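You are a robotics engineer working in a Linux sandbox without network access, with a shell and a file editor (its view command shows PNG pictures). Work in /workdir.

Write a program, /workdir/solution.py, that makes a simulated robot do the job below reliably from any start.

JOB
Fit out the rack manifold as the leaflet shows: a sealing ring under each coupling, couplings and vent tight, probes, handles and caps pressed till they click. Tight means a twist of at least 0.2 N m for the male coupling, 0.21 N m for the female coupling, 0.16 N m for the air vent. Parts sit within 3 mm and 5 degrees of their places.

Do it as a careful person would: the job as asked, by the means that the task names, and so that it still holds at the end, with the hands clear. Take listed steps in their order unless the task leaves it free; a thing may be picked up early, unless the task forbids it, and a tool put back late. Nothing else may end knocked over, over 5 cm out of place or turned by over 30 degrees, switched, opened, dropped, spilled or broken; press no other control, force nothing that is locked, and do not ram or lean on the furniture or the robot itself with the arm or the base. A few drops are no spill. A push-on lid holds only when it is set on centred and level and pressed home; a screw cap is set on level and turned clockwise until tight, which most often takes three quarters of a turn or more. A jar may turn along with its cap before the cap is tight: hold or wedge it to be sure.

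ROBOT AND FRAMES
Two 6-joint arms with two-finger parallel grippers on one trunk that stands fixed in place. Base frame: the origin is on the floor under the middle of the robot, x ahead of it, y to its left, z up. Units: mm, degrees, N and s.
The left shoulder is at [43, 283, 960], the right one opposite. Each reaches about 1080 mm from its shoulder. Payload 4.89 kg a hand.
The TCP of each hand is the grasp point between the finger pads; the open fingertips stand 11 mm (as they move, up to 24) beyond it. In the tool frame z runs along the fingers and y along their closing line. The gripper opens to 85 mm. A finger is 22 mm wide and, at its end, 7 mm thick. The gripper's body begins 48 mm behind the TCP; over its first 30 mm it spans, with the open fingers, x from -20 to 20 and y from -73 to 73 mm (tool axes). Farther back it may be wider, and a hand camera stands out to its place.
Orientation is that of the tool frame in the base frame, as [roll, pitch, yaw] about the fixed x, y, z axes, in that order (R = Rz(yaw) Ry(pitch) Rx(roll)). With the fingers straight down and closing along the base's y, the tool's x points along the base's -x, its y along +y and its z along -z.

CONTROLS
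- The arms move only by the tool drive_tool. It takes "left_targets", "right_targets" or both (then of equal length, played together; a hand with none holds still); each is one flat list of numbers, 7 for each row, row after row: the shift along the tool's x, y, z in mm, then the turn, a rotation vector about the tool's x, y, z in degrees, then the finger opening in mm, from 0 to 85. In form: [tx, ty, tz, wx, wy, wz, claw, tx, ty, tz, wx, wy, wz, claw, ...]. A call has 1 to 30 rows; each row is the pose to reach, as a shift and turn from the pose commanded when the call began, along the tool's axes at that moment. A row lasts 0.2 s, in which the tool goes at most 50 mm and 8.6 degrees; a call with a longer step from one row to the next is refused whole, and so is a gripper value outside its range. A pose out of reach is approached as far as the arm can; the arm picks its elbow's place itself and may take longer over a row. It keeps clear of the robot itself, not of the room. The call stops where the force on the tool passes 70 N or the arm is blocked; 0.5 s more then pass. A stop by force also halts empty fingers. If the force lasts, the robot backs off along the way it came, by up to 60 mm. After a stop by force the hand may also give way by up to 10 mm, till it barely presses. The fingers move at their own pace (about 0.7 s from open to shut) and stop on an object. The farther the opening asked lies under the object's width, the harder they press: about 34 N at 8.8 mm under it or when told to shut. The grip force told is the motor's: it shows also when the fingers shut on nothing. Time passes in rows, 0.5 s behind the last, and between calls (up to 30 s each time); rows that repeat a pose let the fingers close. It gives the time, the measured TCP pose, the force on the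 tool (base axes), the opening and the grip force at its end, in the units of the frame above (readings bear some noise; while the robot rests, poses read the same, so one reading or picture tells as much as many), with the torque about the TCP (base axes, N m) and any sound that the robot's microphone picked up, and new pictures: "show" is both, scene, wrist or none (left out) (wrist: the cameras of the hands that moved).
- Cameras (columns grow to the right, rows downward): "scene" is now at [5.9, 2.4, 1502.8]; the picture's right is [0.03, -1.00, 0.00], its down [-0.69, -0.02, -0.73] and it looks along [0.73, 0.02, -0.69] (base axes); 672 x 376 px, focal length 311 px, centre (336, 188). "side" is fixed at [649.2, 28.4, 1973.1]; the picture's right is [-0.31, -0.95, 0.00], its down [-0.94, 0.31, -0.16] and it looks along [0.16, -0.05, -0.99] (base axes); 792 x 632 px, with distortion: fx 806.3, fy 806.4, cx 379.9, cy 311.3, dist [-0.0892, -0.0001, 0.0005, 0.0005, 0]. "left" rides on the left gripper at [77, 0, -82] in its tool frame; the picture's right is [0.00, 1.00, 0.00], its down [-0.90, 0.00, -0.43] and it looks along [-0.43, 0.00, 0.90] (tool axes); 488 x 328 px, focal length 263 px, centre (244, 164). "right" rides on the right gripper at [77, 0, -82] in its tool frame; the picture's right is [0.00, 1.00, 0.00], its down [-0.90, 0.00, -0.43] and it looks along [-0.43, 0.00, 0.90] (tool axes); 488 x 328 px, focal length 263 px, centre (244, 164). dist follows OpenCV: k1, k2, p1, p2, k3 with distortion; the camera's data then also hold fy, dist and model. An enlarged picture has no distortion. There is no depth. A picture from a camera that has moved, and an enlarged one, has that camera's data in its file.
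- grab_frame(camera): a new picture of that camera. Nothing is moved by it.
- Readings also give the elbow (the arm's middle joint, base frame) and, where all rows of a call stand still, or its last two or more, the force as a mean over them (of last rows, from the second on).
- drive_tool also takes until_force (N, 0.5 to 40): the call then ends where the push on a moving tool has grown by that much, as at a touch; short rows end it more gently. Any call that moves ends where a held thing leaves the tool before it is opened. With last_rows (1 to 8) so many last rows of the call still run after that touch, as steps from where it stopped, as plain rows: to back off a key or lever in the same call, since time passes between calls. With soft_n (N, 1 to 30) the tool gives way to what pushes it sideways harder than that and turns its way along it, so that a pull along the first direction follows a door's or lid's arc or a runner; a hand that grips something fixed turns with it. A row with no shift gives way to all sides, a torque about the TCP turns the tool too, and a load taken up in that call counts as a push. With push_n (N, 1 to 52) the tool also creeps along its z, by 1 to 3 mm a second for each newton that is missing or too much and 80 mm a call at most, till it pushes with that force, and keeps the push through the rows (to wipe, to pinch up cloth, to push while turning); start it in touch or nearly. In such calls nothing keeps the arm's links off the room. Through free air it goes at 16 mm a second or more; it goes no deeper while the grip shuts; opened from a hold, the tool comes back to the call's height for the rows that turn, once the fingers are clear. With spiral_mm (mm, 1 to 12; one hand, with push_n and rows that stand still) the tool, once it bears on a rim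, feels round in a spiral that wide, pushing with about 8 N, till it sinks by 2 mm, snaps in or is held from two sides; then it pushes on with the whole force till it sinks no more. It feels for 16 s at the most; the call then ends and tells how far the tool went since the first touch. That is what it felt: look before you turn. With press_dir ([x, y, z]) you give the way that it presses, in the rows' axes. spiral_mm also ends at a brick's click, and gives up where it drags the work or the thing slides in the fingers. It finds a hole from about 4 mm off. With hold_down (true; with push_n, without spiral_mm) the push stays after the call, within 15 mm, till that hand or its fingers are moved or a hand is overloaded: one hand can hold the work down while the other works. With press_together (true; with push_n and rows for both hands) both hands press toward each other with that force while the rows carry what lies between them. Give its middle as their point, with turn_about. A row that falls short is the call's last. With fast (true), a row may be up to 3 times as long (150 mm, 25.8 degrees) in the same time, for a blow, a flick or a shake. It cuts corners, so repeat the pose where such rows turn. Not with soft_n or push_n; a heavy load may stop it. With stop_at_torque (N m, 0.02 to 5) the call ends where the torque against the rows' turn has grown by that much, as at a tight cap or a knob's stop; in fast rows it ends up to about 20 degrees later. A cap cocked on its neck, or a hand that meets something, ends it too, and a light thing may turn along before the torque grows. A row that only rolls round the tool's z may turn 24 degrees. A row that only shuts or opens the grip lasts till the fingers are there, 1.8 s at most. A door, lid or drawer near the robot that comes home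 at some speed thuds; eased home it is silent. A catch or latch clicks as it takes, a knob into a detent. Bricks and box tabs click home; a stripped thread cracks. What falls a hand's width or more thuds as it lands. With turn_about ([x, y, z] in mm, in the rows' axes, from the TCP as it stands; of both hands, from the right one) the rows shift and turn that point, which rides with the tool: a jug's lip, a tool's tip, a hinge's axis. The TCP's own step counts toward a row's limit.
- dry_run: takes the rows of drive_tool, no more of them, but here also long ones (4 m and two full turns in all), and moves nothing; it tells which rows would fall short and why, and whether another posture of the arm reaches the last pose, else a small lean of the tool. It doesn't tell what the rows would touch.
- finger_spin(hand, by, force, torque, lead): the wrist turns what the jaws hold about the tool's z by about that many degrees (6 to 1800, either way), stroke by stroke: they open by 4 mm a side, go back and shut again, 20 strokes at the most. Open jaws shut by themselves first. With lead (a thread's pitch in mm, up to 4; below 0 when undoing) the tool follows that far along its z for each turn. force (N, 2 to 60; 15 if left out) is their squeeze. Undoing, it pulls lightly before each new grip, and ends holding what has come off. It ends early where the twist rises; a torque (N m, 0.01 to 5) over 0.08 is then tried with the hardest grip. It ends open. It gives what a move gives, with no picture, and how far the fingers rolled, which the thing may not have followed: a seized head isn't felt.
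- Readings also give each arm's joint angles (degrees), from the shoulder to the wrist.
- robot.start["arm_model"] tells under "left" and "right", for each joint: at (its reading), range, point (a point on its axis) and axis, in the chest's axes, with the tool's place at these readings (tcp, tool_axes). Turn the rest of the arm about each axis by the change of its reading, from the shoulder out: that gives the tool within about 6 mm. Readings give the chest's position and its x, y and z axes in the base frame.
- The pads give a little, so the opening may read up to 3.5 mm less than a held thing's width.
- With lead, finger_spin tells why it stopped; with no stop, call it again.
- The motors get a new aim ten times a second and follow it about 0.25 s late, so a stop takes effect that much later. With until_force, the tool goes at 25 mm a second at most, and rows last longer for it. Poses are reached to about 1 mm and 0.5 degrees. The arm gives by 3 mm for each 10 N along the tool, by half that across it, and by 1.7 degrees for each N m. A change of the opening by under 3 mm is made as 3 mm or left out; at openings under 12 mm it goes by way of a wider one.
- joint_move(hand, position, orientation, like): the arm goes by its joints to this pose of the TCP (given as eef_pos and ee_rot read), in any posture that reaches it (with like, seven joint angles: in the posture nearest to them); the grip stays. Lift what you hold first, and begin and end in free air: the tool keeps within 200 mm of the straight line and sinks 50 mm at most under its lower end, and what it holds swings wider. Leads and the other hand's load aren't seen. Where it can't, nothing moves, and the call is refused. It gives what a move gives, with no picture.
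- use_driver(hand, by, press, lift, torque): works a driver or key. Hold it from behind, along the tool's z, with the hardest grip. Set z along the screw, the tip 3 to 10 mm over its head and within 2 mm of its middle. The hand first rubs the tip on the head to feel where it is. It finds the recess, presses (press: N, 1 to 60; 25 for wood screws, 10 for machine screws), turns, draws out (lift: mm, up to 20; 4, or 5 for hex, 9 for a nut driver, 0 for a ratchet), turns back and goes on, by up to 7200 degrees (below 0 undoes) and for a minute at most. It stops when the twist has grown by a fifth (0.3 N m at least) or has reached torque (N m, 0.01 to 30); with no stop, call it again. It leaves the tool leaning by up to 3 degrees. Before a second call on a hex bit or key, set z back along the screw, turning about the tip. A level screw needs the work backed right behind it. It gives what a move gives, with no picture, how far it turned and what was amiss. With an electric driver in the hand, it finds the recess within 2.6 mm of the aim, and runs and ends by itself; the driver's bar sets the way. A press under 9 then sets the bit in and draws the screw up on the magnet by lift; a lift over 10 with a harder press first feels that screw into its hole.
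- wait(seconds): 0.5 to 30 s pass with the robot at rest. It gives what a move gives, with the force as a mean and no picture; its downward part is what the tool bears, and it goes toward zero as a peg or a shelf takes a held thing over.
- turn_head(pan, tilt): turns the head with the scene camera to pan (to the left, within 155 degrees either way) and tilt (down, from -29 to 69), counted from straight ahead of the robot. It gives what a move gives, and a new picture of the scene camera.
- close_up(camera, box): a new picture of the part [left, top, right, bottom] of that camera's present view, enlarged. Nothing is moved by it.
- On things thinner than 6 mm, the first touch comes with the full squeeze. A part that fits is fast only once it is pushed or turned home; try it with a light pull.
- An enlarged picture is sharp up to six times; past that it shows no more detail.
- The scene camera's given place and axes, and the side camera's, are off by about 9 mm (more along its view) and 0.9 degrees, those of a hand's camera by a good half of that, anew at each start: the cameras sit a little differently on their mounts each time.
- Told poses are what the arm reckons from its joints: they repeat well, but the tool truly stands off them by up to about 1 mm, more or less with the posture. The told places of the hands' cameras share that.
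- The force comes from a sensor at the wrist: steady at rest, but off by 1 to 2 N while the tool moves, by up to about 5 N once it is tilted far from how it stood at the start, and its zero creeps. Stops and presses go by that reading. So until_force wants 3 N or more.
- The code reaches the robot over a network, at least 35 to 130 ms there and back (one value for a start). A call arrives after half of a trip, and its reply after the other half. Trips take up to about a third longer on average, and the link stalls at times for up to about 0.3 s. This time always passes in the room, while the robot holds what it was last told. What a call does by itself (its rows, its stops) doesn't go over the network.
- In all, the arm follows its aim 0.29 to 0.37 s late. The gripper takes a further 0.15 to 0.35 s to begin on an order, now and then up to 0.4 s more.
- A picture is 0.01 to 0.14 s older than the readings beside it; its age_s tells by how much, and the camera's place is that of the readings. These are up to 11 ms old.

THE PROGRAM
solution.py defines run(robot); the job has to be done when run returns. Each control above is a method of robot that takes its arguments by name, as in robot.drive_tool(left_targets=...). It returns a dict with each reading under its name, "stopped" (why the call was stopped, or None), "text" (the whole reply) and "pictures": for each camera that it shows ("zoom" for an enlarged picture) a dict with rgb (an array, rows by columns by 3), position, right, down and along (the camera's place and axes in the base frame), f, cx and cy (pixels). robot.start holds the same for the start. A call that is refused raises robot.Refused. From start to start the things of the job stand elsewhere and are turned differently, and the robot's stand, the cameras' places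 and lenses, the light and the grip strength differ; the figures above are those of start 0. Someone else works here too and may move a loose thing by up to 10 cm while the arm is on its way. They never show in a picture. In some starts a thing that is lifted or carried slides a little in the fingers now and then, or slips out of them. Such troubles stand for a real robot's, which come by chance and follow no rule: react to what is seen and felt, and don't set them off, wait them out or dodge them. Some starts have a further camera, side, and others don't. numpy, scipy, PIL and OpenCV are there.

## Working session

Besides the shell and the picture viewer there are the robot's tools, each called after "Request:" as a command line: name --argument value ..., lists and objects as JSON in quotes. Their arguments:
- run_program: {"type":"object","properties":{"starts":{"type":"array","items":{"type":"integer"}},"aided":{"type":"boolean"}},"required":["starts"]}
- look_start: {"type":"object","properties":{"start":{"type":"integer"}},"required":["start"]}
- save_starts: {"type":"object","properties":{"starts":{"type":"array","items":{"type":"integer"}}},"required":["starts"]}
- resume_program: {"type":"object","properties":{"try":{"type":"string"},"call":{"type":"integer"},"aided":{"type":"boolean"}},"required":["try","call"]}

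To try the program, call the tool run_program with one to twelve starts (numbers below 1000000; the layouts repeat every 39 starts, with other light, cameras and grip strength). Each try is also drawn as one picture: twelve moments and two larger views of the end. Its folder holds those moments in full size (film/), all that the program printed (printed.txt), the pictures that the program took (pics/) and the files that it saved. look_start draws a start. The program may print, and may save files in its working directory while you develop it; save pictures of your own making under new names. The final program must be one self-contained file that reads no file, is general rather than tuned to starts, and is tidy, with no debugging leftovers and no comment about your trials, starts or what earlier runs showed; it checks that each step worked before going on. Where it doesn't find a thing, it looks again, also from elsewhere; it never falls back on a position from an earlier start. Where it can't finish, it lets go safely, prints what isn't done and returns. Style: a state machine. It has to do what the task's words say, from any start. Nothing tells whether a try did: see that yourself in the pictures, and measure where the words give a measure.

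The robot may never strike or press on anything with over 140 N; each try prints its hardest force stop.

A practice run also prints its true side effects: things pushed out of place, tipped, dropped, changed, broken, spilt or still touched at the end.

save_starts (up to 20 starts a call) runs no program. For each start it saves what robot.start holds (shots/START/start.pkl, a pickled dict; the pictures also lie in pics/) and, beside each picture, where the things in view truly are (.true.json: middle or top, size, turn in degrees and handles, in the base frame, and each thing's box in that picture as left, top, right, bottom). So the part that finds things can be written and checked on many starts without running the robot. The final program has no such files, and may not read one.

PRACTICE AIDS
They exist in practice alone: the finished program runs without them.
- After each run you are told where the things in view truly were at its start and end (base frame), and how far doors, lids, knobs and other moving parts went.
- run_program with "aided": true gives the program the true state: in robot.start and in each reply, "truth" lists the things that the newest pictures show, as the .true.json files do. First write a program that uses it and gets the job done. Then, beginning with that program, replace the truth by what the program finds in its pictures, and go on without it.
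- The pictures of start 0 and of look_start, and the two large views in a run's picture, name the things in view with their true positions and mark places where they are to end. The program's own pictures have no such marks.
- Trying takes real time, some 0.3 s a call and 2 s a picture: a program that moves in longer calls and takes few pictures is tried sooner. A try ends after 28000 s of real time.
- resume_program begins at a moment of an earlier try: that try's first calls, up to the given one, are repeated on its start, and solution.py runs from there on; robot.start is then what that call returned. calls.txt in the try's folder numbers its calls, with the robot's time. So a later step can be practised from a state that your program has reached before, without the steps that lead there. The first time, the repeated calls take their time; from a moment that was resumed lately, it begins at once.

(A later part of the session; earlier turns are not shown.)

```bash
cd /workdir && cat src/m_mounting.py
```

```text
# ---------------------------------------------------------------------------
# Working on the manifold
# ---------------------------------------------------------------------------

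def spare_reach(arm, points):
    """How many mm farther the arm could reach with its fingers down at working height over these points."""
    tools = shifted(fingers_down((0, 0, arm.world.level + 165)), np.asarray(points) * (1, 1, 0))
    return arm.model.solve(tools)[1]


def plan_drag(arms, ports):
    """The shortest shift of the manifold that brings these ports within reach, and the parts in its way."""
    world = arms[0].world
    manifold, shifts = world.manifold, level_shifts(180, 10.0)
    places = np.array([world.place(port) for port in ports]) + shifts[:, None]
    spare = np.max([spare_reach(arm, places) for arm in arms], 0).min(1)
    costs = norm(shifts) + 8 * np.maximum(28 - spare, 0)
    skin = apply(manifold.pose, manifold.shape.skin(14.0))
    things = [thing for thing in world.fixtures + world.loose() if thing.pose is not None]
    needed = [min(world.gaps(skin, [thing]).min() - 0.5, 5.0) for thing in things]
    best = (math.inf, None, [])
    for k in np.argsort(costs)[:250]:
        if costs[k] < best[0] and spare[k] > 12:
            swept = skin + np.linspace(0, 1, 12)[:, None, None] * shifts[k]
            met = [thing for thing, gap in zip(things, needed) if world.gaps(swept, [thing], 6.0).min() < gap]
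            cost = costs[k] + sum(60 if isinstance(thing, Part) else 1000 for thing in met)
            if cost < best[0]:
                best = cost, shifts[k], [thing for thing in met if isinstance(thing, Part)]
    if best[1] is None:
        raise Setback("the manifold cannot be brought within reach")
    return best[1:]


def plan_bar_grip(arms, shift):
    """An arm and a pose in which it can take one of the bars and shift the manifold."""
    world = arms[0].world
    M = world.manifold.pose
    poses = [fingers_down(apply(M, (x, y, 24 + finger_tip(36))), side * M[:3, 1])
             for x in (-148, -66, 6, 63, 113) for y in BAR_Y.values() for side in (1, -1)]
    options = [(abs(np.cross(T[:3, 3] - M[:3, 3], unit(shift))[2]) + 3 * arm.effort(T), k, arm, T)
               for k, (arm, T) in enumerate(itertools.product(arms, poses))]
    for *_, arm, T in sorted(options):
        way = np.array([T, shifted(T, 60 * EZ), shifted(T, shift), shifted(T, shift + 60 * EZ)])
        if (arm.model.reaches(way, 10).all() and arm.room(way[:2], 54, world.known(), spacing=6.0).min() > 3
                and arm.room(way[2:], 54, world.fixtures).min() > 3):
            return arm, T
    raise Setback("there is no place to take the manifold by")


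def drag(arm, T, shift):
    arm.travel(shifted(T, 60 * EZ), 54)
    if arm.feel(T, 7, 5.0):
        raise Upset("the fingers met something on their way to the bar")
    arm.set_claw(26)
    start = arm.pose[:3, 3]
    arm.feel(shifted(arm.aim, shift), 35, 4.0)
    arm.world.move_manifold(shifted(arm.world.manifold.pose, (arm.pose[:3, 3] - start) * (1, 1, 0)))
    arm.set_claw(54)
    arm.rise(65)


def sight_place(arm, job, eyes):
    """Looks at the job's place; returns the view and how far off the place lies, or None if it doesn't show."""
    world, port = arm.world, job.port
    centre = world.place(port)
    if job.kind in CAPS or job.kind is HANDLE:
        carrier = job.needs.part if job.kind in CAPS else Thing("valve", VALVE, world.manifold.pose @ pose((port.x, port.y, 0)))
        view = arm.look(carrier.middle, 200, 70, eyes, [carrier])
        sights = [(view, hidden_from(view, carrier.middle, world.known(carrier, world.manifold)))]
        T, quality = find_upright(carrier.shape, carrier.pose, sights, 8, (0, 20, 40) if job.kind in CAPS else (0,))
        at = centre + T[:3, 3] - carrier.pose[:3, 3]
    else:
        view = arm.look(centre, 190, 2 * port.rims[1][0] + 24, eyes, [job.part])
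        others = world.known(world.manifold, job.part, job.needs and job.needs.part)
        at, quality = find_rims(view, centre, port.rims, 7, hidden_from(view, centre, others))
    if DEBUG: log('  place', job, at - centre, 'q %.2f' % quality)
    return view, (at - centre) * (1, 1, 0) if quality > 0.3 else None


def locate_place(arm, job):
    """Corrects the manifold's position by a look at the job's place; a large correction needs a second look."""
    world, eyes, offsets = arm.world, [], [np.zeros(3)]
    for _ in range(3):
        view, offset = sight_place(arm, job, eyes)
        eyes.append(view.eye)
        if offset is not None:
            if norm(offset) < 2.5 or any(norm(offset - other) < 1.5 for other in offsets):
                world.move_manifold(shifted(world.manifold.pose, offset))
                return view
            offsets.append(offset)
    raise Upset(f"the place for the {job} is not where it was")


def ring_offset(world, job, view):
    """How far the ring of this job lies off the middle of its port; infinite if it isn't there."""
    seat = world.manifold.pose @ job.seat
    sights = [(view, hidden_from(view, seat[:3, 3], world.known(world.manifold, job.part)))]
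    T, quality = find_upright(job.part.shape, seat, sights, 4)
    if DEBUG: log('  ring', (T - seat)[:3, 3], 'q %.2f' % quality)
    return norm((T - seat)[:2, 3]) if quality > 0.15 else math.inf


def insert(arm, job, part):
    """Lowers the held part into its place, feeling for the opening if it meets the rim."""
    world, hold = arm.world, part.kind.holds[0]
    for _ in range(3):
        grip = inverse(arm.load.pose)
        fit = best_fit(arm, part, hold, grip, seats_of(world, job, hold, grip), arm.aim)
        if fit is None:
            raise Setback(f"there is no room to fit the {job}")
        T = fit[0]
        arm.travel(shifted(T, (job.depth + 16) * EZ))
        if not measure_load(arm, part):
            break
    else:
        raise Setback(f"the {part.name} keeps sliding in the fingers")
    if job.kind in RINGS:
        arm.settle(shifted(T, 3 * EZ))
        arm.feel(shifted(arm.aim, -5 * EZ), 3, 1.0)
        if DEBUG: log('  lowered', job, (arm.pose - T)[:3, 3])
        return
    arm.settle(shifted(T, (job.depth + 6) * EZ))
    arm.feel(shifted(arm.aim, -(job.depth + 8) * EZ), 4, 1.0)
    stop = None
    for spiral in ({}, {"spiral_mm": 4}, {"spiral_mm": 6}, None):
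        left = arm.pose[2, 3] - T[2, 3]
        if DEBUG: log('  lowered', job, 'left %.1f of %.1f' % (left, job.depth), (arm.pose - T)[:2, 3], 'F', arm.force, (stop or '')[30:60])
        if left < (job.depth - 1.2 if stop else 0.68 * job.depth):
            dragged = (arm.pose - T)[:3, 3] * (1, 1, 0)
            world.move_manifold(shifted(world.manifold.pose, dragged * (norm(dragged) > 3 and not stop)))
            return
        if spiral is not None:
            stop = arm.push(10, 2 if spiral else 5, **spiral)
    arm.rise(job.depth + 15)
    raise Setback(f"the {job} does not go in")


def grip_in_place(arm, job, proud):
    """Sets the open fingers round a part that stands in its port."""
    world, part, hold = arm.world, job.part, job.kind.holds[0]
    seats = shifted(world.manifold.pose @ job.seat, proud * EZ) @ spins(10)
    fit = best_fit(arm, part, hold, top_grips(part, job.kind.tips)[0], seats, arm.aim)
    if fit is None:
        raise Setback(f"there is no room to take hold of the {job}")
    arm.travel(shifted(fit[0], 45 * EZ), hold.width + 12)
    if arm.feel(fit[0], 7, 5.0):
        raise Setback(f"the fingers met something on their way to the {job}")


def screw_home(arm, job):
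    """Turns the part between the fingers until the twist says that it is tight; a second try first undoes it a little."""
    if job.tries > 1:
        arm.act("finger_spin", by=-540, force=25, lead=-job.pitch)
    for _ in range(3):
        stop = arm.act("finger_spin", by=1800, force=25, torque=job.torque, lead=job.pitch)["stopped"]
        if DEBUG: log('  spin', stop, arm.link.readings.get('fingers rolled'), arm.link.readings.get('strokes'), 'z %.1f' % arm.pose[2, 3], 'open', arm.opening)
        if stop:
            break
    arm.set_claw(job.kind.holds[0].width + 14)
    arm.rise(40)
    if "torque" not in (stop or ""):
        raise Setback(f"the {job} does not get tight")


def fingertips_at_home(arm, job):
    """The pose in which the closed fingertips rest on the job's part once it is home."""
    height = 20.0 if job.kind is HANDLE else job.part.shape.high[2]
    T = fingertips_on(arm, apply(arm.world.manifold.pose @ job.seat, height * EZ))
    if T is None:
        raise Setback(f"the fingertips do not reach the {job}")
    return T


def touch_top(arm, job):
    """Sets the closed fingertips on the part; returns how far it stands proud."""
    T = fingertips_at_home(arm, job)
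    arm.travel(shifted(T, (job.depth + 12) * EZ), 0)
    proud = touch_down(arm, T, job.depth + 4)
    if DEBUG: log('  top', job, 'proud %.1f' % proud)
    return proud


def press_home(arm, job):
    """Presses on with the fingertips, harder and harder, until the part clicks."""
    for force in (15, 25, 35, 45, 52):
        if job.clicked:
            return
        arm.link.sounds.clear()
        arm.push(force, 6)
        job.clicked = "snap" in arm.link.sounds
        if DEBUG: log('  press', force, 'z %.1f' % arm.pose[2, 3], arm.force)
```

```bash
cd /workdir && cat src/k_grips.py src/l_handling.py
```

```text
# ---------------------------------------------------------------------------
# Planning how to take a part and where to set it down
# ---------------------------------------------------------------------------

@dataclass
class Pick:
    """The grip is the tool's pose in the part's frame; the hand comes in and leaves along the way out."""
    hold: Hold
    grip: np.ndarray
    opening: float
    way_out: np.ndarray
    cost: float


def spins(step):
    return np.array([flat_pose(0, 0, 0, a) for a in range(0, 360, step)])


@functools.lru_cache(None)
def grips_by(hold, shape):
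    """For each direction of the fingers, the grips that meet this hold and nothing wider, with their costs."""
    patch = np.array(list(itertools.product(*(np.arange(-h, h + 0.01, 1.0) for h in hold.half))))
    skin = carried(spins(15)[:4] if hold.is_round else [np.eye(4)], shape.skin(2.0)).reshape(-1, 3) - hold.middle
    wider = skin[abs(skin @ hold.across) > hold.width / 2 + 0.5]
    u, depth = (a.reshape(-1, 1) for a in np.meshgrid(np.arange(-14, 14.1, 2), np.arange(-6, 22.1, 1.5)))
    groups = []
    for angle in range(0, 360, 10):
        for side in (1,) if hold.is_round else (1, -1):
            R = frame(turn(hold.across, angle) @ np.roll(hold.across, 1), side * hold.across)
            p, w = patch @ R, wider @ R
            touching = (np.minimum(11 - abs(p[:, 0] - u), np.minimum(depth - p[:, 2], 37 - depth + p[:, 2])) / 4).clip(0, 1)
            contact = touching.sum(1) if hold.is_round else 17 * (touching.sum(1) / min(len(patch), 120)).clip(0, 1) ** 2
            blocked = ((abs(w[:, 0] - u) < 12.2) & (depth - w[:, 2] > -1.2)).any(1) | (depth[:, 0] - (skin @ R)[:, 2].min() > 48)
            good = (contact >= 5.5) & ~blocked
            centre = (touching @ patch)[good] / touching.sum(1)[good, None] + hold.middle
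            costs = hold.cost + 5 * np.maximum(1 - contact[good] / 17, 0) + norm(centre - shape.middle) / 16
            offsets = np.c_[u, 0 * u, depth - finger_tip(hold.width)][good]
            if good.any():
                groups.append((shifted(pose(hold.middle, R), offsets @ R.T), costs))
    return groups


def any_grips(part, hold):
    """The grips by this hold that come from above, with their costs."""
    up = part.pose[2, :3]
    rolls = flat_pose(0, 0, 0, bearing(up)) @ spins(12) if hold.is_round else np.eye(4)[None]
    grips, costs = [np.zeros((0, 4, 4))], [np.zeros(0)]
    for group, cost in grips_by(hold, part.shape):
        for roll in rolls:
            _, slope, down = up @ (roll @ group[0])[:3, :3]
            if abs(slope) < 0.45 and down < -0.45:
                grips.append(roll @ group)
                costs.append(cost + (math.degrees(math.acos(-max(down, -1))) / 42) ** 2 + 6 * slope ** 2)
    return np.concatenate(grips), np.concatenate(costs)


def top_grips(part, tips):
    """The grips straight along the part's axis, with the fingertips at this height on it."""
    hold = part.kind.holds[0]
    return spins(10 if hold.is_round else 180) @ fingers_down((0, 0, tips + finger_tip(hold.width)))


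def upright_grips(part):
    """The top grips on a part that stands, at the usual height or a little over it, with their costs."""
    levels = [top_grips(part, part.kind.tips + higher) for higher in (0, 1.45)]
    stands = part.pose[2, 2] > (0.5 if part.kind in RINGS else 0.9999)
    return np.concatenate(levels), np.repeat((0.0, 3.0) if stands else (np.inf, np.inf), len(levels[0]))


def way_out(arm, part, T, opening):
    """A direction in which hand and part can leave this pose, or None."""
    world, others = arm.world, arm.world.known(part)
    inward = unit((arm.base - T[:3, 3]) * (1, 1, 0))
    steps = np.array([0, 3, 7, 12, 18, 26, 36, 48, 60.0])[:, None]
    if arm.room(T[None], opening, others, spacing=9.0, fingers=False).min() < 3:
        return None
    for way in [EZ, -T[:3, 2], unit(EZ + 0.5 * inward)] + [unit(EZ + heading(a)) for a in range(0, 360, 60)]:
        poses = shifted(T, steps * way)
        load = world.clearance(carried(shifted(part.pose, steps * way), part.shape.skin(4.0)), others, 4.0).min(1)
        if (arm.model.reaches(poses, 5).all() and load.min() > min(load[0], 1.0) - 0.4
                and world.clearance(carried(poses, finger_shape(round(opening)).skin(3.0)), world.known(), 4.0).min() > 0.2
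                and arm.room(poses[::2], opening, others, spacing=12.0, fingers=False).min() > 2.5):
            return way
    return None


def best_pick(arm, part, hold, grips, costs, onward, bound=np.inf):
    """The cheapest of these grips that touches nothing else and from which onward(hold, grip) finds a way on."""
    world, others = arm.world, arm.world.known(part)
    poses = part.pose @ grips
    lowest = carried(poses, finger_shape(round(hold.width)).corners)[..., 2].min(-1) - world.level
    usable = arm.model.reaches(poses, 10) & (lowest > 0.25) & np.isfinite(costs)
    grips, poses = grips[usable], poses[usable]
    costs = costs[usable] + 1.5 * np.maximum(2.2 - lowest[usable], 0) + arm.effort(poses) / 8
    best, checks, failures = None, 0, collections.Counter()
    order = np.argsort(costs)
    for batch in np.split(order, range(400, len(order), 400)):
        if not len(batch) or costs[batch[0]] >= bound or checks > 60:
            break
        options, closed = [], None
        for gap, penalty in ((0, 0), (2.2, 1.6), (3.5, 0.7), (6, 0)):
            tips = finger_shape(round(min(hold.width + 2 * gap, 85))).skin(4.5)
            clear = world.gaps(carried(poses[batch], tips), others, 4.0).min(-1)
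            closed = clear if closed is None else closed
            clear = np.minimum(clear, closed + 1)
            batch, clear, closed = batch[clear > 0.4], clear[clear > 0.4], closed[clear > 0.4]
            if not len(batch):
                break
            options += [(costs[k] + penalty + 0.3 * (4 - c) ** 2, k, gap) for k, c in zip(batch, clear) if gap]
        for cost, k, gap in sorted(options):
            direction = tuple(np.round(grips[k, :3, 1:3], 2).ravel())
            if cost >= bound or checks > 60:
                break
            if failures[direction] < 3:
                opening = min(hold.width + 2 * gap, 85)
                further = onward(hold, grips[k])
                way = way_out(arm, part, poses[k], opening) if further is not None else None
                checks += further is not None
                failures[direction] += 1 if way is None else 3
                if way is not None and cost + further < bound:
                    best = Pick(hold, grips[k], opening, way, cost + further)
                    bound = best.cost
    return best


def free_spots(arms, part):
    """Places on the bare table where these arms have room to work, the best first, with their costs."""
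    world = arms[0].world
    spots = np.array([(x, y, world.level) for x in np.arange(420, 1000, 20.0) for y in np.arange(-500, 501, 20.0)])
    spots = spots[world.on_table(spots, 70)]
    room = world.gaps(spots + 8 * EZ, world.known(part) + world.reserved, 150.0)
    spans = np.array([arm.span(spots) for arm in arms])
    costs = ((150 - room) / 55) ** 2 + (((spans - 600) / 130) ** 2).max(0) + norm(spots - world.manifold.middle) / 400
    costs[(room < 45) | (spans.max(0) > 870)] = np.inf
    chosen = []
    for k in np.argsort(costs):
        if np.isfinite(costs[k]) and len(chosen) < 5 and all(norm(spots[k] - spot) > 70 for spot, _ in chosen):
            chosen.append((spots[k], costs[k]))
    return chosen


def lying_up(part, grip):
    """The direction in the part that points up once it is laid down from this grip."""
    if part.kind in RINGS:
        return EZ
    if part.kind is HANDLE:
        return -EY if grip[1, 2] > 0 else EY
    return unit(-grip[:3, 2] * (1, 1, 0) + 1e-6 * grip[:3, 0])


def clears_table(poses, hold):
    """Whether the hand in these poses stays over the level z = 0."""
    opening = round(min(hold.width + 14, 85))
    shapes = (finger_shape(round(hold.width)), 0.8), (link_shape(opening), 4), (hand_shape(), 6)
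    return np.all([(poses[..., 2, :3] @ shape.corners.T).min(-1) + poses[..., 2, 3] > margin for shape, margin in shapes], 0)


def best_place(arm, part, hold, grip, up, spots, start):
    """The tool's pose, and its cost, that sets the part down on a free spot with this direction of it up."""
    if up @ grip[:3, 2] > -0.25 or abs(up @ grip[:3, 1]) > 0.3 or not spots:
        return None
    world, others = arm.world, arm.world.known(part)
    rest = frame(up, np.roll(up, 1) + (0.1, 0.2, 0.3)).T
    height = -((part.shape.corners - part.shape.middle) @ up).min() + 2.8 * (part.kind in RINGS)
    held = spins(15) @ pose((0, 0, height), rest) @ pose(-part.shape.middle) @ grip
    opening = min(hold.width + 14, 85)
    if not clears_table(held[0], hold):
        return None
    poses = np.concatenate([shifted(held, spot) for spot, _ in spots])
    costs = np.repeat([cost - spots[0][1] for _, cost in spots], len(held)) + arm.effort(poses, start) / 3
    costs += (np.maximum(abs(arm.model.solve(poses)[0][:, 4] - 90) - 35, 0) / 20) ** 2
    if up[2] < 0.5:
        axes = (poses @ inverse(grip))[:, :3, 2]
        costs += (100 - world.gaps(poses[:, :3, 3] + 100 * axes, others, 100.0)) / 30
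        costs += part.times_laid * (1 - axes @ heading(140 * part.times_laid))
    usable = np.flatnonzero(arm.model.reaches(poses, 25) & arm.model.reaches(shifted(poses, 70 * EZ), 15))
    for k in usable[np.argsort(costs[usable])][:40]:
        if arm.room(poses[k][None], opening, others, spacing=16.0, table=False).min() > 12:
            return poses[k], costs[k]
    return None


def plan_move(arm, part, stand, spots):
    """A pick from which the part can be stood up, or else laid down, on one of the spots."""
    best = None

    def onward(hold, grip):
        place = best_place(arm, part, hold, grip, EZ if stand else lying_up(part, grip), spots, part.pose @ grip)
        return None if place is None else place[1] / 3

    for hold in part.kind.holds:
        grips, costs = upright_grips(part) if part.kind in RINGS else any_grips(part, hold)
        if stand and part.kind not in RINGS:
            lean = np.degrees(np.arccos(-grips[:, 2, 2].clip(-1, 1)))
            usable = (lean < 75) & (abs(grips[:, 2, 1]) < 0.1) & clears_table(grips, hold)
            costs = np.where(usable, costs + (lean / 50) ** 2, np.inf)
        best = best_pick(arm, part, hold, grips, costs, onward, best.cost if best else np.inf) or best
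    return best


def best_fit(arm, part, hold, grip, seats, start):
    """Among the part's seated poses, the tool pose that is free, and its cost."""
    others, opening = arm.world.known(part), min(hold.width + 10, 85)
    poses = seats @ grip
    costs = arm.effort(poses, start) / 3 + (np.maximum(abs(arm.model.solve(poses)[0][:, 4] - 90) - 35, 0) / 20) ** 2
    usable = np.flatnonzero(arm.model.reaches(poses, 4) & arm.model.reaches(shifted(poses, 35 * EZ), 3))
    best = None
    for k in usable[np.argsort(costs[usable])]:
        if best and costs[k] > best[1]:
            break
        room = arm.room(shifted(poses[k], np.outer((0, 15, 35), EZ)), opening, others, spacing=7.0, fingers=False).min()
        tips = arm.world.gaps(apply(poses[k], finger_shape(round(opening)).skin(3.0)), others, 6.0).min()
        cost = costs[k] + max(12 - room, 0) / 3
        if room > 4 and tips > 0.8 and (best is None or cost < best[1]):
            best = poses[k], cost
    return best


def seats_of(world, job, hold, grip):
    """The poses in which the part may end in its place; a ring is let go with the fingertips just over the lip."""
    seat = world.manifold.pose @ job.seat
    if job.kind in RINGS:
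        seat = shifted(seat, (job.mouth - job.home + max(0.7 + finger_tip(hold.width) - grip[2, 3], 0.3)) * EZ)
    return seat @ spins(10 if hold.is_round else 180)


def plan_fitting(arm, job, part):
    """A pick from which the part can go straight into its place: slanted for a probe, else along its axis."""
    hold = part.kind.holds[0]

    def onward(hold, grip):
        fit = best_fit(arm, part, hold, grip, seats_of(arm.world, job, hold, grip), part.pose @ grip)
        return None if fit is None else fit[1] / 3

    if part.kind is PROBE and abs(part.pose[2, 2]) < 0.002:
        grips, costs = any_grips(part, hold)
        lean = np.degrees(np.arccos(-grips[:, 2, 2].clip(-1, 1)))
        lowest = carried(grips, finger_shape(round(hold.width)).corners)[..., 2].min(-1)
        costs = np.where((lean < 65) & (lowest > hold.middle[2] - hold.half[2] + 1), costs + (lean / 50) ** 2, np.inf)
    else:
        grips, costs = upright_grips(part)
    return best_pick(arm, part, hold, grips, costs, onward)


# ---------------------------------------------------------------------------
# Taking parts and setting them down
# ---------------------------------------------------------------------------

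def look_before_taking(arm, part):
    """Makes sure that the part is still there; an upright one is measured once more."""
    view = arm.camera.close_up(part.middle, 2 * part.shape.radius + 35)
    sights = arm.world.sights([view], part.middle, part)
    if not sights or judge(part.shape, part.pose, sights)[1] < 0.3:
        return
    upright = part.pose[2, 2] > 0.9999
    T = refine(part.shape, part.pose, sights, FLAT) if upright else arm.world.settle(part, part.pose, sights)[0]
    quality, seen = judge(part.shape, T, sights)
    moved = norm(view.project(apply(T, part.shape.middle)) - view.project(part.middle)) / view.scale(part.middle)
    if DEBUG: log('  pre-grasp', part.name, 'q %.2f seen %.2f moved %.1f' % (quality, seen, moved), 'turn %.1f' % angle_between(T[:3, 2], part.pose[:3, 2]))
    if quality < 0.25 or moved > 3 or angle_between(T[:3, 2], part.pose[:3, 2]) > 10:
        raise Setback(f"the {part.name} is not where it was")
    if upright and seen > 0.7:
        part.pose = T


def still_holds(arm):
    return arm.load is not None and abs(arm.opening - arm.grip_width) < 4 and arm.reading("finger_force") > 6


def fit_load(part, before, tool, view):
    """The pose of a held part in one picture; it keeps the known pose unless another fits clearly better."""
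    sights = [(view, hidden_from(view, apply(before, part.shape.middle), []))]
    closing = tool[:3, 1]
    axes = frame(before[:3, 2], closing) if abs(before[:3, 2] @ closing) < 0.5 else tool[:3, :3]
    shape = probe("steel") if part.kind is PROBE else part.shape
    coaxial = abs(before[:3, 2] @ tool[:3, 2]) > 0.995
    slack = (2, 0.5, 3, 1.5, 5, 15)
    near = refine(shape, before, sights, (0.4, 0.3, 3, 0.05, 0.05, 15) if coaxial else slack, (2, 1.5, 1), axes)
    far = refine(shape, before, sights, slack, (5, 4, 3, 2, 1.5, 1), axes)
    qualities = [judge(shape, T, sights)[0] for T in (near, far)]
    T = far if qualities[1] > qualities[0] + 0.12 else near
    ends = [(0, 0, 0), (0, 0, part.shape.high[2])]
    shift = norm(view.project(apply(T, ends)) - view.project(apply(before, ends))).max() / view.scale(T[:3, 3])
    if DEBUG: log('  in hand', part.name, 'q %.2f near %.2f far %.2f' % (judge(shape, before, sights)[0], *qualities), 'shift %.1f' % shift, (apply(T, part.shape.middle) - apply(before, part.shape.middle)) @ tool[:3, :3], 'axis', (T[:3, 2] - before[:3, 2]) @ tool[:3, :3] * 57.3); keep('hand', view, part, before, T, tool)
    return T if max(qualities) > 0.3 and shift > 1.7 else before


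def measure_load(arm, part):
    """Looks at the held part and brings its pose in the hand up to date; tells whether it had slid."""
    if not still_holds(arm):
        raise Setback(f"the {part.name} has slipped")
    view = arm.camera.close_up(apply(arm.pose @ arm.load.pose, part.shape.middle), 2 * part.shape.radius + 20)
    tool, before = view.gripper[0].pose, view.gripper.pop().pose
    T = fit_load(part, before, tool, view)
    arm.load.pose = inverse(tool) @ T
    return T is not before


def feel_support(arm, T):
    """Touches the surface under the open fingers; returns how much higher it lies than was thought."""
    world = arm.world
    corners = finger_shape(round(arm.opening)).skin(3.0)
    tips = apply(T, corners[corners[:, 2] > corners[:, 2].max() - 0.1])
    drops = np.arange(-1, 14, 0.1)
    under = world.clearance(tips - drops[:, None, None] * EZ, world.known()).min(1) <= 0
    drop = drops[under.argmax()]
    if under.any() and arm.feel(shifted(T, -(drop + 3) * EZ), 4, 1.2):
        error = arm.pose[2, 3] - T[2, 3] + drop
        if DEBUG: log('  support', 'drop %.1f error %.1f' % (drop, error))
        return error if abs(error) < 3 else 0.0
    return 0.0


def take(arm, part, pick):
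    arm.travel(shifted(part.pose @ pick.grip, 60 * pick.way_out), pick.opening)
    look_before_taking(arm, part)
    T = part.pose @ pick.grip
    above, is_thin = shifted(T, 60 * pick.way_out), part.kind in RINGS
    arm.glide(shifted(T, 40 * pick.way_out))
    if arm.feel(shifted(T, 2 * is_thin * EZ), 7, 5.0):
        if DEBUG: log('  met', arm.pose[:3, 3] - T[:3, 3], arm.force)
        arm.glide(above)
        raise Setback(f"the fingers met something on their way to the {part.name}")
    if is_thin:
        part.pose = shifted(part.pose, feel_support(arm, T) * EZ)
        T = shifted(part.pose @ pick.grip, -max(pick.grip[2, 3] - finger_tip(pick.hold.width) + 0.4, 0) * EZ)
    arm.settle(T)
    width = arm.set_claw(pick.hold.width - (2 if is_thin else 9))
    if DEBUG: log('  grip', part.name, 'width', width, 'of', pick.hold.width, 'force', arm.reading('finger_force'), 'tilt %.0f' % angle_between(T[:3, 2], -EZ), 'cost %.1f' % pick.cost, 'patch on pad', apply(inverse(pick.grip), pick.hold.middle) - (0, 0, finger_tip(pick.hold.width)), 'miss', (arm.pose - T)[:3, 3])
    held = inverse(arm.pose) @ part.pose
    held[1, 3] -= apply(held, pick.hold.middle)[1]
    if not -3.5 < width - pick.hold.width < 2 or arm.reading("finger_force") < 6:
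        fault = f"the fingers did not close on the {part.name}"
    else:
        arm.load, arm.grip_width = Thing(part.name, part.shape, held), width
        before = part.pose
        part.lose(part.middle)
        if not arm.feel(shifted(T, 10 * pick.way_out), 10, 4.0):
            arm.glide(above, step=25.0)
            measure_load(arm, part)
            return
        arm.glide(T)
        arm.load, part.pose, fault = None, before, f"the {part.name} is stuck"
    arm.set_claw(pick.opening)
    arm.glide(above)
    raise Setback(fault)


def let_go(arm, part, gap=7.0):
    """Opens the fingers and takes them straight up, clear of the part."""
    part.pose, arm.load = arm.pose @ arm.load.pose, None
    arm.set_claw(min(arm.opening + 2 * gap, 85))
    top = apply(part.pose, part.shape.corners)[:, 2].max()
    arm.rise(8, 8.0)
    arm.rise(max(top + 32 - arm.aim[2, 3], 10))


def set_down(arm, part, hold, stand, spots):
    """Stands the held part up on one of the spots, or lays it down there."""
    grip = inverse(arm.load.pose)
    ups = [EZ] * stand + [lying_up(part, grip), unit(-grip[:3, 2])]
    place = next(filter(None, (best_place(arm, part, hold, grip, up, spots, arm.aim) for up in ups)), None)
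    if place is None:
        raise Setback(f"there is no place to set the {part.name} down")
    T = place[0]
    arm.travel(shifted(T, 35 * EZ))
    if measure_load(arm, part):
        T = pose(T[:3, 3], (T @ inverse(grip) @ inverse(arm.load.pose))[:3, :3])
        arm.glide(shifted(T, 35 * EZ))
    if arm.feel(shifted(T, 5 * EZ), 7, 5.0) and arm.pose[2, 3] - T[2, 3] > 12:
        arm.rise(30)
        raise Upset(f"something is in the way of the {part.name}")
    touched = arm.feel(shifted(T, -4 * EZ), 3.5, 1.0)
    if DEBUG: log('  set down', part.name, touched, 'dz %.1f' % (arm.pose[2, 3] - T[2, 3]), 'F', arm.force, 'tilt %.0f' % angle_between(T[:3, 2], -EZ), T[:3, 3])
    let_go(arm, part)
    part.times_laid += 1


def abandon(arm, part):
    """Lowers the held part onto whatever is under it and lets it go there."""
    arm.feel(shifted(arm.aim, (arm.world.level - arm.aim[2, 3]) * EZ), 5, 5.0)
    let_go(arm, part)
    part.lose(part.middle)
```

```bash
cd /workdir && cat src/g_world.py src/f_parts.py
```

```text
# ---------------------------------------------------------------------------
# What is known of the table and the things on it
# ---------------------------------------------------------------------------

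DEBUG = False


class World:
    AREA = np.array([(400.0, -720.0), (1160.0, 720.0)])
    MISTAKEN_FOR = {"red": ("red",), "blue": ("blue",), "brass": ("brass", "orange", "tan"),
                    "orange": ("orange", "brass", "tan", "red"), "green": ("green", "brass"),
                    "white": ("white", "steel", "tan", "print", "hand")}

    def __init__(self):
        self.level = 740.0
        self.manifold = Thing("manifold", manifold_shape())
        self.fixtures, self.reserved = [], []
        self.table = ConvexHull(list(itertools.product(*self.AREA.T))).equations
        self.parts = make_parts()

    def known(self, *without):
        return [t for t in [self.manifold] + self.fixtures + self.parts if t.pose is not None and t not in without]

    def loose(self):
        return [part for part in self.parts if part.seat is None]

    def place(self, port):
        return apply(self.manifold.pose, port.top)

    def move_manifold(self, T):
        self.manifold.pose = T
        for part in self.parts:
            if part.seat is not None:
                part.pose = T @ part.seat

    def gaps(self, points, things, limit=25.0):
        """The distance of each point from these things, up to the limit."""
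        flat = np.reshape(points, (-1, 3))
        gaps = np.full(len(flat), limit)
        low, high = flat.min(0), flat.max(0)
        for thing in things:
            if norm(thing.middle - thing.middle.clip(low, high)) < thing.shape.radius + limit:
                local = apply(inverse(thing.pose), flat)
                near = ((local > thing.shape.low - limit) & (local < thing.shape.high + limit)).all(1)
                gaps[near] = np.minimum(gaps[near], thing.shape.gaps(local[near]).min(-1))
        return gaps.reshape(np.shape(points)[:-1])

    def clearance(self, points, things, limit=25.0):
        return np.minimum(self.gaps(points, things, limit), points[..., 2] - self.level)

    def on_table(self, points, margin):
        return (points[..., :2] @ self.table[:, :2].T + self.table[:, 2] < -margin).all(-1)

    def sights(self, views, point, *without):
        """The views that show this point best, one for each eye, each with its hidden pixels."""
        def worth(view):
            centred = 1 - (abs(view.project(point) / view.size * 2 - 1) ** 4).max()
            return view.scale(point) * centred
        best = {tuple(np.round(v.eye / 20)): v for v in sorted((v for v in views if v.shows(point, 2)), key=worth)}
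        return [(view, hidden_from(view, point, self.known(*without))) for view in sorted(best.values(), key=worth)[::-1][:3]]

    def settle(self, part, start, sights, thorough=False):
        """The part's best pose near this one, how good it is and how much of it is in sight."""
        lean = 2 if part.kind in RINGS else 18 if len(sights) > 1 else 6
        slack = (8, 8, 6 if len(sights) > 1 else 2, lean, lean, 25)
        pivot = pose(apply(start, part.shape.middle))
        tilts = [(0, 0)] + [(a, b) for a in (-22, 0, 22) for b in (-22, 0, 22) if thorough and (a or b)]
        results = []
        for a, b in tilts:
            T = pivot @ twist([0, 0, 2 * bool(a or b), a, b, 0]) @ inverse(pivot) @ start
            T = refine(part.shape, T, sights, slack)
            quality, seen = judge(part.shape, T, sights)
            sunk = -self.clearance(apply(T, part.shape.skin(5.0)), [self.manifold] + self.fixtures, 3.0).min()
            results.append((T, quality - 0.05 * max(sunk - 2.5, 0) - 0.01 * bool(a or b), seen))
        return max(results, key=lambda r: r[1])

    def rested(self, part):
        """The pose near the part's own in which it rests flat on what is under it, or None."""
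        up = part.pose[2, :3]
        ups = [EZ, -EZ] + ([EY, -EY] if part.kind is HANDLE else [] if part.kind in (MALE, FEMALE) else [unit(up * (1, 1, 0))])
        level = part.pose[:3, :3] @ max(ups, key=lambda way: way @ up)
        lean = angle_between(level, EZ)
        T = pose(part.middle, turn(np.cross(level, EZ), lean) @ part.pose[:3, :3]) @ pose(-part.shape.middle)
        points = apply(T, part.shape.corners)
        sole = points[points[:, 2] < points[:, 2].min() + 0.3]
        sole = (sole + sole.mean(0)) / 2
        drop = self.clearance(sole, [self.manifold] + self.fixtures, 6.0).min()
        return shifted(T, -drop * EZ) if lean < (25 if part.kind in RINGS else 14) and abs(drop) < 5 else None

    def centre_post(self, ring):
        """Shifts the tray so that the post which bears this ring stands right under it."""
        for tray in (fixture for fixture in self.fixtures if fixture.name == "tray"):
            for post in tray.shape.pieces[1:]:
                off = ring.middle - apply(tray.pose, post.middle + post.half[2] * EZ)
                if norm(off[:2]) < 6.5 and -1 < off[2] < 7:
                    tray.pose = shifted(tray.pose, off * (1, 1, 0))

    def tidy(self, part, views):
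        """Turns a measured pose the way the part's ends show, and lays it flat where the pictures allow that."""
        sights = self.sights(views, part.middle, part)
        if part.kind in RINGS:
            self.centre_post(part)
        elif part.kind is PROBE and sights:
            T, quality, _ = self.settle(part, part.pose @ part.end_for_end(), sights)
            as_it_is, other_way = stand_out(part.shape, (part.pose, T), sights)
            if DEBUG: log('  ends', part.name, '%.2f %.2f' % (as_it_is, other_way), 'q %.2f %.2f' % (part.quality, quality))
            if quality > part.quality - 0.15 and other_way > as_it_is:
                part.pose, part.quality = T, quality
        T = self.rested(part)
        if T is not None:
            afloat, T = (refine(part.shape, T, sights, slack, (2, 1.5, 1)) for slack in (LEVEL, FLAT))
            alone = self.gaps(apply(T, part.shape.skin(4.0)) + 3 * EZ, self.known(part)).min() > 2.5
            quality = judge(part.shape, afloat, sights)[0]
            if DEBUG: log('  rest', part.name, apply(T, part.shape.middle) - part.middle, 'lean %.1f' % angle_between(T[2, :3], part.pose[2, :3]), 'q %.2f -> %.2f' % (part.quality, quality), alone)
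            if quality > part.quality - (0.25 if alone else 0.07):
                part.pose, part.quality = T, quality
        if part.kind in CAPS and sights and is_reversed(part, sights):
            part.pose = part.pose @ part.end_for_end()

    def displaced(self, view):
        """The fixed things in whose place this view shows bare table."""
        hand = cover(view, [apply(t.pose, piece.corners) for t in view.gripper for piece in t.shape.pieces], 4)
        bare = (view.contrasts["table"] > 0.5) & (view.colours[..., 1] > 0.55) & ~hand
        for thing in [self.manifold] + [fixture for fixture in self.fixtures if fixture.name != "leaflet"]:
            tops = [piece for piece in thing.shape.pieces if piece.half[0] > 50 and piece.half[1] > 15]
            points = np.vstack([piece.middle + (piece.half - (8, 8, 0)) * (level_shifts(1, 0.2) + EZ) for piece in tops])
            share = lookup(bare, view.project(apply(thing.pose, points))).mean()
            if DEBUG and share > 0.01: log('  bare', thing.name, '%.2f' % share)
            if share > (0.25 if thing is self.manifold else 0.15):
                yield thing

    def confirm(self, views):
        """Measures the loose parts that two of these views should show; those that have gone become unknown."""
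        for part in self.loose():
            sights = self.sights(views, part.middle, part) if part.pose is not None else []
            sights = [sight for sight in sights if judge(part.shape, part.pose, [sight])[1] > 0.6]
            if sights:
                T, quality, _ = self.settle(part, part.pose, sights)
                if quality < max(0.4, part.quality - 0.2):
                    if DEBUG: log('  gone', part.name, part.middle, 'q %.2f was %.2f' % (quality, part.quality))
                    part.lose(part.middle)
                elif len(sights) > 1:
                    part.pose, part.quality = T, quality
                    yield part

    def strays(self, view, colour):
        """The patches of a colour that no known thing accounts for, as (size in mm2, place, pixels)."""
        lumps = [apply(t.pose, p.corners) for t in self.known() + view.gripper for p in t.shape.pieces
                 if p.paint in self.MISTAKEN_FOR[colour]]
        scale = view.scale(view.on_level(view.size / 2, self.level))
        mask = (view.contrasts[colour] > 0.6) & ~cover(view, lumps, 2 + 3 * scale)
        count, labels, stats, centres = cv2.connectedComponentsWithStats(mask.astype(np.uint8))
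        found, tall = [], [fixture for fixture in self.fixtures if fixture.name != "tray"]
        for k in range(1, count):
            point = view.on_level(centres[k], self.level + 14)
            size = stats[k, cv2.CC_STAT_AREA] / view.scale(point) ** 2
            if 60 < size < 4000 and self.on_table(point, 0) and self.gaps(point, tall) > -2:
                found.append((size, point, np.argwhere(labels == k)[:, ::-1].astype(np.float32)))
        return found

    def levels_under(self, view, pixel):
        """The heights on which a part at this pixel may rest, from the lowest up."""
        heights = np.arange(self.level + 80, self.level, -1.0)
        points = np.array([view.on_level(pixel, z + 4) - 4 * EZ for z in heights])
        inside = self.gaps(points, [self.manifold] + self.fixtures) < 0.5
        top = heights[inside.argmax()] if inside.any() else self.level
        return sorted({self.level, top} | ({self.level + 10, self.level + 20} if 5 < top - self.level < 25 else set()))

    def identify(self, views, view, pixels, parts):
        """The part and pose that best explain a patch, as (quality, part, pose)."""
        levels = self.levels_under(view, pixels.mean(0))
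        centre = view.on_level(pixels.mean(0), levels[-1] + 6)
        outline = cv2.convexHull(pixels)
        reach = np.ptp(pixels, axis=0).max() / view.scale(centre) / 2 + 3
        shifts = level_shifts(reach, 2.2)
        margin = -2.5 * view.scale(centre)
        shifts = shifts[[cv2.pointPolygonTest(outline, tuple(p), True) > margin for p in view.project(centre + shifts)]]
        sights, results = self.sights(views, centre), []
        for part in parts if sights else []:
            starts = []
            for level in levels:
                for T in part.resting(0, 0, level):
                    middle = view.on_level(pixels.mean(0), apply(T, part.shape.middle)[2])
                    starts.append(shifted(T, middle * (1, 1, 0)))
            fits = [self.settle(part, start, sights) for score, start in search(part.shape, starts, shifts, sights[:2], 3)
                    if score > 0.12]
            if fits:
                if part.kind not in RINGS:
                    fits.append(self.settle(part, max(fits, key=lambda fit: fit[1])[0] @ part.end_for_end(), sights))
                T, quality, seen = max(fits, key=lambda fit: fit[1])
                if 0.25 < quality < 0.7:
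                    T, quality, seen = self.settle(part, T, sights, True)
                explained = (lookup(draw(part.shape, T, view, 9)[0], pixels) > 0).mean()
                results.append((quality * min(seen / 0.6, 1), explained, part, T))
        if DEBUG: log('  identify', centre, [(p.name, round(q, 2), round(e, 2)) for q, e, p, T in results])
        quality, _, part, T = max(results, key=lambda r: r[0] * (0.3 + r[1]), default=(0.0, 0.0, None, None))
        return quality, part, T

    def take_stock(self, views):
        """Brings the loose parts up to date with these close views."""
        settled = list(self.confirm(views))
        for colour in self.MISTAKEN_FOR:
            tried = []
            while open_parts := [p for p in self.loose() if p.colour == colour and p not in settled]:
                patches = [(size, point, view, pixels) for view in views for size, point, pixels in self.strays(view, colour)
                           if all(norm(point - p) > 14 for p in tried) and view.shows(point, 20 * view.scale(point))
                           and len(self.sights(views, point)) > 1]
                if not patches:
                    break
                _, point, view, pixels = max(patches, key=lambda patch: patch[0])
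                open_parts.sort(key=lambda p: 0.0 if p.pose is None else norm(p.middle - point), reverse=True)
                quality, part, T = self.identify(views, view, pixels, list({p.kind: p for p in open_parts}.values()))
                if part is not None and quality > (0.4 if part.pose is None else 0.55):
                    part.pose, part.quality = T, quality
                    settled.append(part)
                else:
                    tried.append(point)
        for part in settled:
            self.tidy(part, views)


def is_reversed(cap, sights):
    """Whether the end of the cap that shows best is open where it should be closed, or the other way round."""
    ends = [(side * cap.pose[:3, 2] @ unit(view.eye - cap.middle), side, view, hidden)
            for view, hidden in sights for side in (-1, 1)]
    facing, side, view, hidden = max(ends, key=lambda end: end[0])
    height, bore = cap.shape.high[2] * (side > 0), BORES[cap.kind]
    shades = []
    for radii in (bore * np.array([0.45, 0.65, 0.85]), [(bore + cap.shape.high[0]) / 2]):
        pixels = view.project(apply(cap.pose, np.vstack([circle(radius, height) for radius in radii])))
        shades.append(sample(view.colours.max(2), pixels)[~lookup(hidden, pixels, True)])
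    if facing < 0.3 or min(map(len, shades)) < 20:
        return False
    ratio = np.percentile(shades[0], 15) / np.percentile(shades[1], 40)
    if DEBUG: log('  cap end', cap.name, 'side', side, 'facing %.2f ratio %.2f' % (facing, ratio))
    return (ratio < 0.8) == (side > 0)


# ---------------------------------------------------------------------------
# The parts and their places on the manifold
# ---------------------------------------------------------------------------

@dataclass(frozen=True)
class Port:
    """A place on the manifold: its top in the manifold's frame, and the rims that show there."""
    x: float
    y: float
    z: float
    rims: tuple = ()

    @property
    def top(self):
        return np.array([self.x, self.y, self.z])


MALE_PORTS = {c: Port(MALE_X, y, 66.4, ((13.8, 0), (15.45, 0), (9.6, -1.4))) for c, y in BAR_Y.items()}
FEMALE_PORTS = {c: Port(FEMALE_X, y, 66.4, ((16.0, 0), (17.67, 0), (11.7, -1.4))) for c, y in BAR_Y.items()}
WELLS = {c: Port(WELL_X, y, 74.0, ((4.64, 0), (8.03, 0))) for c, y in BAR_Y.items()}
VALVES = {c: Port(VALVE_X, y, 71.0) for c, y in BAR_Y.items()}
VENT_PORT = Port(VENT_X, BAR_Y["red"], 64.0, ((7.85, 0), (12.05, 0)))
RIMMED_PORTS = [*MALE_PORTS.values(), *FEMALE_PORTS.values(), *WELLS.values(), VENT_PORT]

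ON_FOOT, ON_SIDE, ON_FLAT, ON_HEAD = np.eye(3), turn(EY, 90), turn(EX, 90), turn(EX, 180)


@dataclass(frozen=True, eq=False)
class Hold:
    """A patch by which two pads can take a part; on a round section it is a line, good from all sides."""
    width: float
    across: np.ndarray
    middle: tuple
    half: tuple
    cost: float = 0.0
    is_round: bool = False


def section(diameter, low, high, cost=0.0):
    return Hold(diameter, EY, (0, 0, (low + high) / 2), (0, 0, (high - low) / 2), cost, True)


def end_faces(length, radius):
    return Hold(length, EZ, (0, 0, length / 2), (radius, radius, 0), 3.0)


@dataclass(frozen=True, eq=False)
class Kind:
    """Rests are the ways it may lie, each with the headings that look different.

    It is fitted by its first hold, taken from above with the fingertips at the height tips.
    """
    name: str
    build: object
    rests: tuple
    tips: float
    holds: tuple


ALL_ROUND, HALF_ROUND = range(0, 360, 15), range(0, 180, 15)
COUPLING_RESTS = (ON_SIDE, ALL_ROUND), (ON_FOOT, (0, 20, 40)), (ON_HEAD, (0, 20, 40))
CAP_RESTS = (ON_FOOT, (0,)), (ON_SIDE, HALF_ROUND)
HANDLE_RESTS = (ON_FLAT, ALL_ROUND), (ON_FOOT, HALF_ROUND), (ON_HEAD, HALF_ROUND)

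SMALL_RING = Kind("small ring", sealing_ring(24.4, 17), ((ON_FOOT, (0,)),), -1.0, (section(24.4, 0, 2.8),))
LARGE_RING = Kind("large ring", sealing_ring(29, 21.3), ((ON_FOOT, (0,)),), -1.0, (section(29, 0, 2.8),))
MALE = Kind("male coupling", male_coupling, COUPLING_RESTS, 27.0,
            (section(22, 25, 37), section(12, 37, 56), section(16.4, 1, 11, 2), end_faces(57, 4)))
FEMALE = Kind("female coupling", female_coupling, COUPLING_RESTS, 28.0,
              (section(28.6, 26, 47), section(24.6, 48, 60, 1), section(20.6, 1, 11, 2), end_faces(61, 8)))
VENT = Kind("air vent", air_vent, COUPLING_RESTS, 30.0, (section(32, 20.5, 53.5), end_faces(63.5, 4)))
PROBE = Kind("probe", probe, ((ON_SIDE, ALL_ROUND), (ON_FOOT, (0,))), 26.0,
             (section(18, 20, 45), section(12, 46, 55, 1), end_faces(55, 3)))
HANDLE = Kind("handle", valve_handle, HANDLE_RESTS, 3.0,
              (Hold(15, EY, (0, 0, 6.2), (11, 0, 6)), Hold(50, EX, (0, 0, 17), (0, 3.7, 4)),
               Hold(20, EZ, (0, 0, 10), (8, 5, 0), 2)))
SMALL_CAP = Kind("small cap", dust_cap(21, 20), CAP_RESTS, 6.0, (section(21, 0.5, 19.5), end_faces(20, 8)))
LARGE_CAP = Kind("large cap", dust_cap(32, 15), CAP_RESTS, 3.0, (section(32, 0.5, 14.5), end_faces(15, 12)))
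RINGS, CAPS = (SMALL_RING, LARGE_RING), (SMALL_CAP, LARGE_CAP)
BORES = {SMALL_CAP: 6.5, LARGE_CAP: 12.5}


class Part(Thing):
    def __init__(self, kind, colour):
        super().__init__(f"{colour} {kind.name}", kind.build(colour))
        self.kind, self.colour = kind, colour
        self.quality, self.times_laid = 0.0, 0
        self.seat = self.last_seen = None

    def lose(self, place):
        self.pose, self.seat, self.quality, self.last_seen = None, None, 0.0, place

    def end_for_end(self):
        """The half turn that swaps its ends and leaves its coloured stretch in place."""
        heights = np.concatenate([piece.corners[:, 2] for piece in self.shape.pieces if piece.paint == self.colour])
        return pose((0, 0, heights.min() + heights.max()), ON_HEAD)

    def resting(self, x, y, level):
        """The poses in which it may rest with its middle over this point."""
        for rest, headings in self.kind.rests:
            height = -((self.shape.corners - self.shape.middle) @ rest[2]).min()
            for yaw in headings:
                yield pose((x, y, level + height), turn(EZ, yaw) @ rest) @ pose(-self.shape.middle)


def make_parts():
    parts = [Part(kind, colour) for kind in (MALE, FEMALE, HANDLE, SMALL_CAP, LARGE_CAP) for colour in BAR_Y]
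    pairs = (SMALL_RING, "green"), (LARGE_RING, "orange"), (PROBE, "white")
    return parts + [Part(VENT, "brass")] + [Part(kind, colour) for kind, colour in pairs * 2]


@dataclass(eq=False)
class Job:
    """One part to be fitted. Home and mouth are the heights of its foot when it is fitted and where it enters."""
    kind: Kind
    colour: str
    port: Port
    home: float
    mouth: float
    needs: object = None
    torque: float = 0.0
    pitch: float = 0.0
    part: Part = None
    clicked: bool = False
    done: bool = False
    setbacks: int = 0
    moves: int = 0
    searches: int = 0
    tries: int = 0

    @property
    def seat(self):
        return pose((self.port.x, self.port.y, self.home))

    @property
    def depth(self):
        return self.mouth - self.home

    def __str__(self):
        return f"{self.colour} {self.kind.name} on the {'return' if self.port.y > 0 else 'supply'} bar"


def make_jobs():
    """The steps in the leaflet's order; threads get one and a half times the twist that counts as tight."""
    small = {c: Job(SMALL_RING, "green", MALE_PORTS[c], 65.0, 66.4) for c in BAR_Y}
    large = {c: Job(LARGE_RING, "orange", FEMALE_PORTS[c], 65.0, 66.4) for c in BAR_Y}
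    male = {c: Job(MALE, c, MALE_PORTS[c], 56.5, 65.0, small[c], 1.5 * 0.2, 1.4) for c in BAR_Y}
    female = {c: Job(FEMALE, c, FEMALE_PORTS[c], 56.5, 65.0, large[c], 1.5 * 0.21, 1.8) for c in BAR_Y}
    return [*small.values(), *large.values(), *male.values(), *female.values(),
            Job(VENT, "brass", VENT_PORT, 54.0, 64.0, None, 1.5 * 0.16, 1.4),
            *(Job(PROBE, "white", WELLS[c], 54.2, 74.0) for c in BAR_Y),
            *(Job(HANDLE, c, VALVES[c], 59.2, 71.0) for c in BAR_Y),
            *(Job(SMALL_CAP, c, MALE_PORTS[c], 98.1, 113.5, male[c]) for c in BAR_Y),
            *(Job(LARGE_CAP, c, FEMALE_PORTS[c], 107.0, 117.5, female[c]) for c in BAR_Y)]
```

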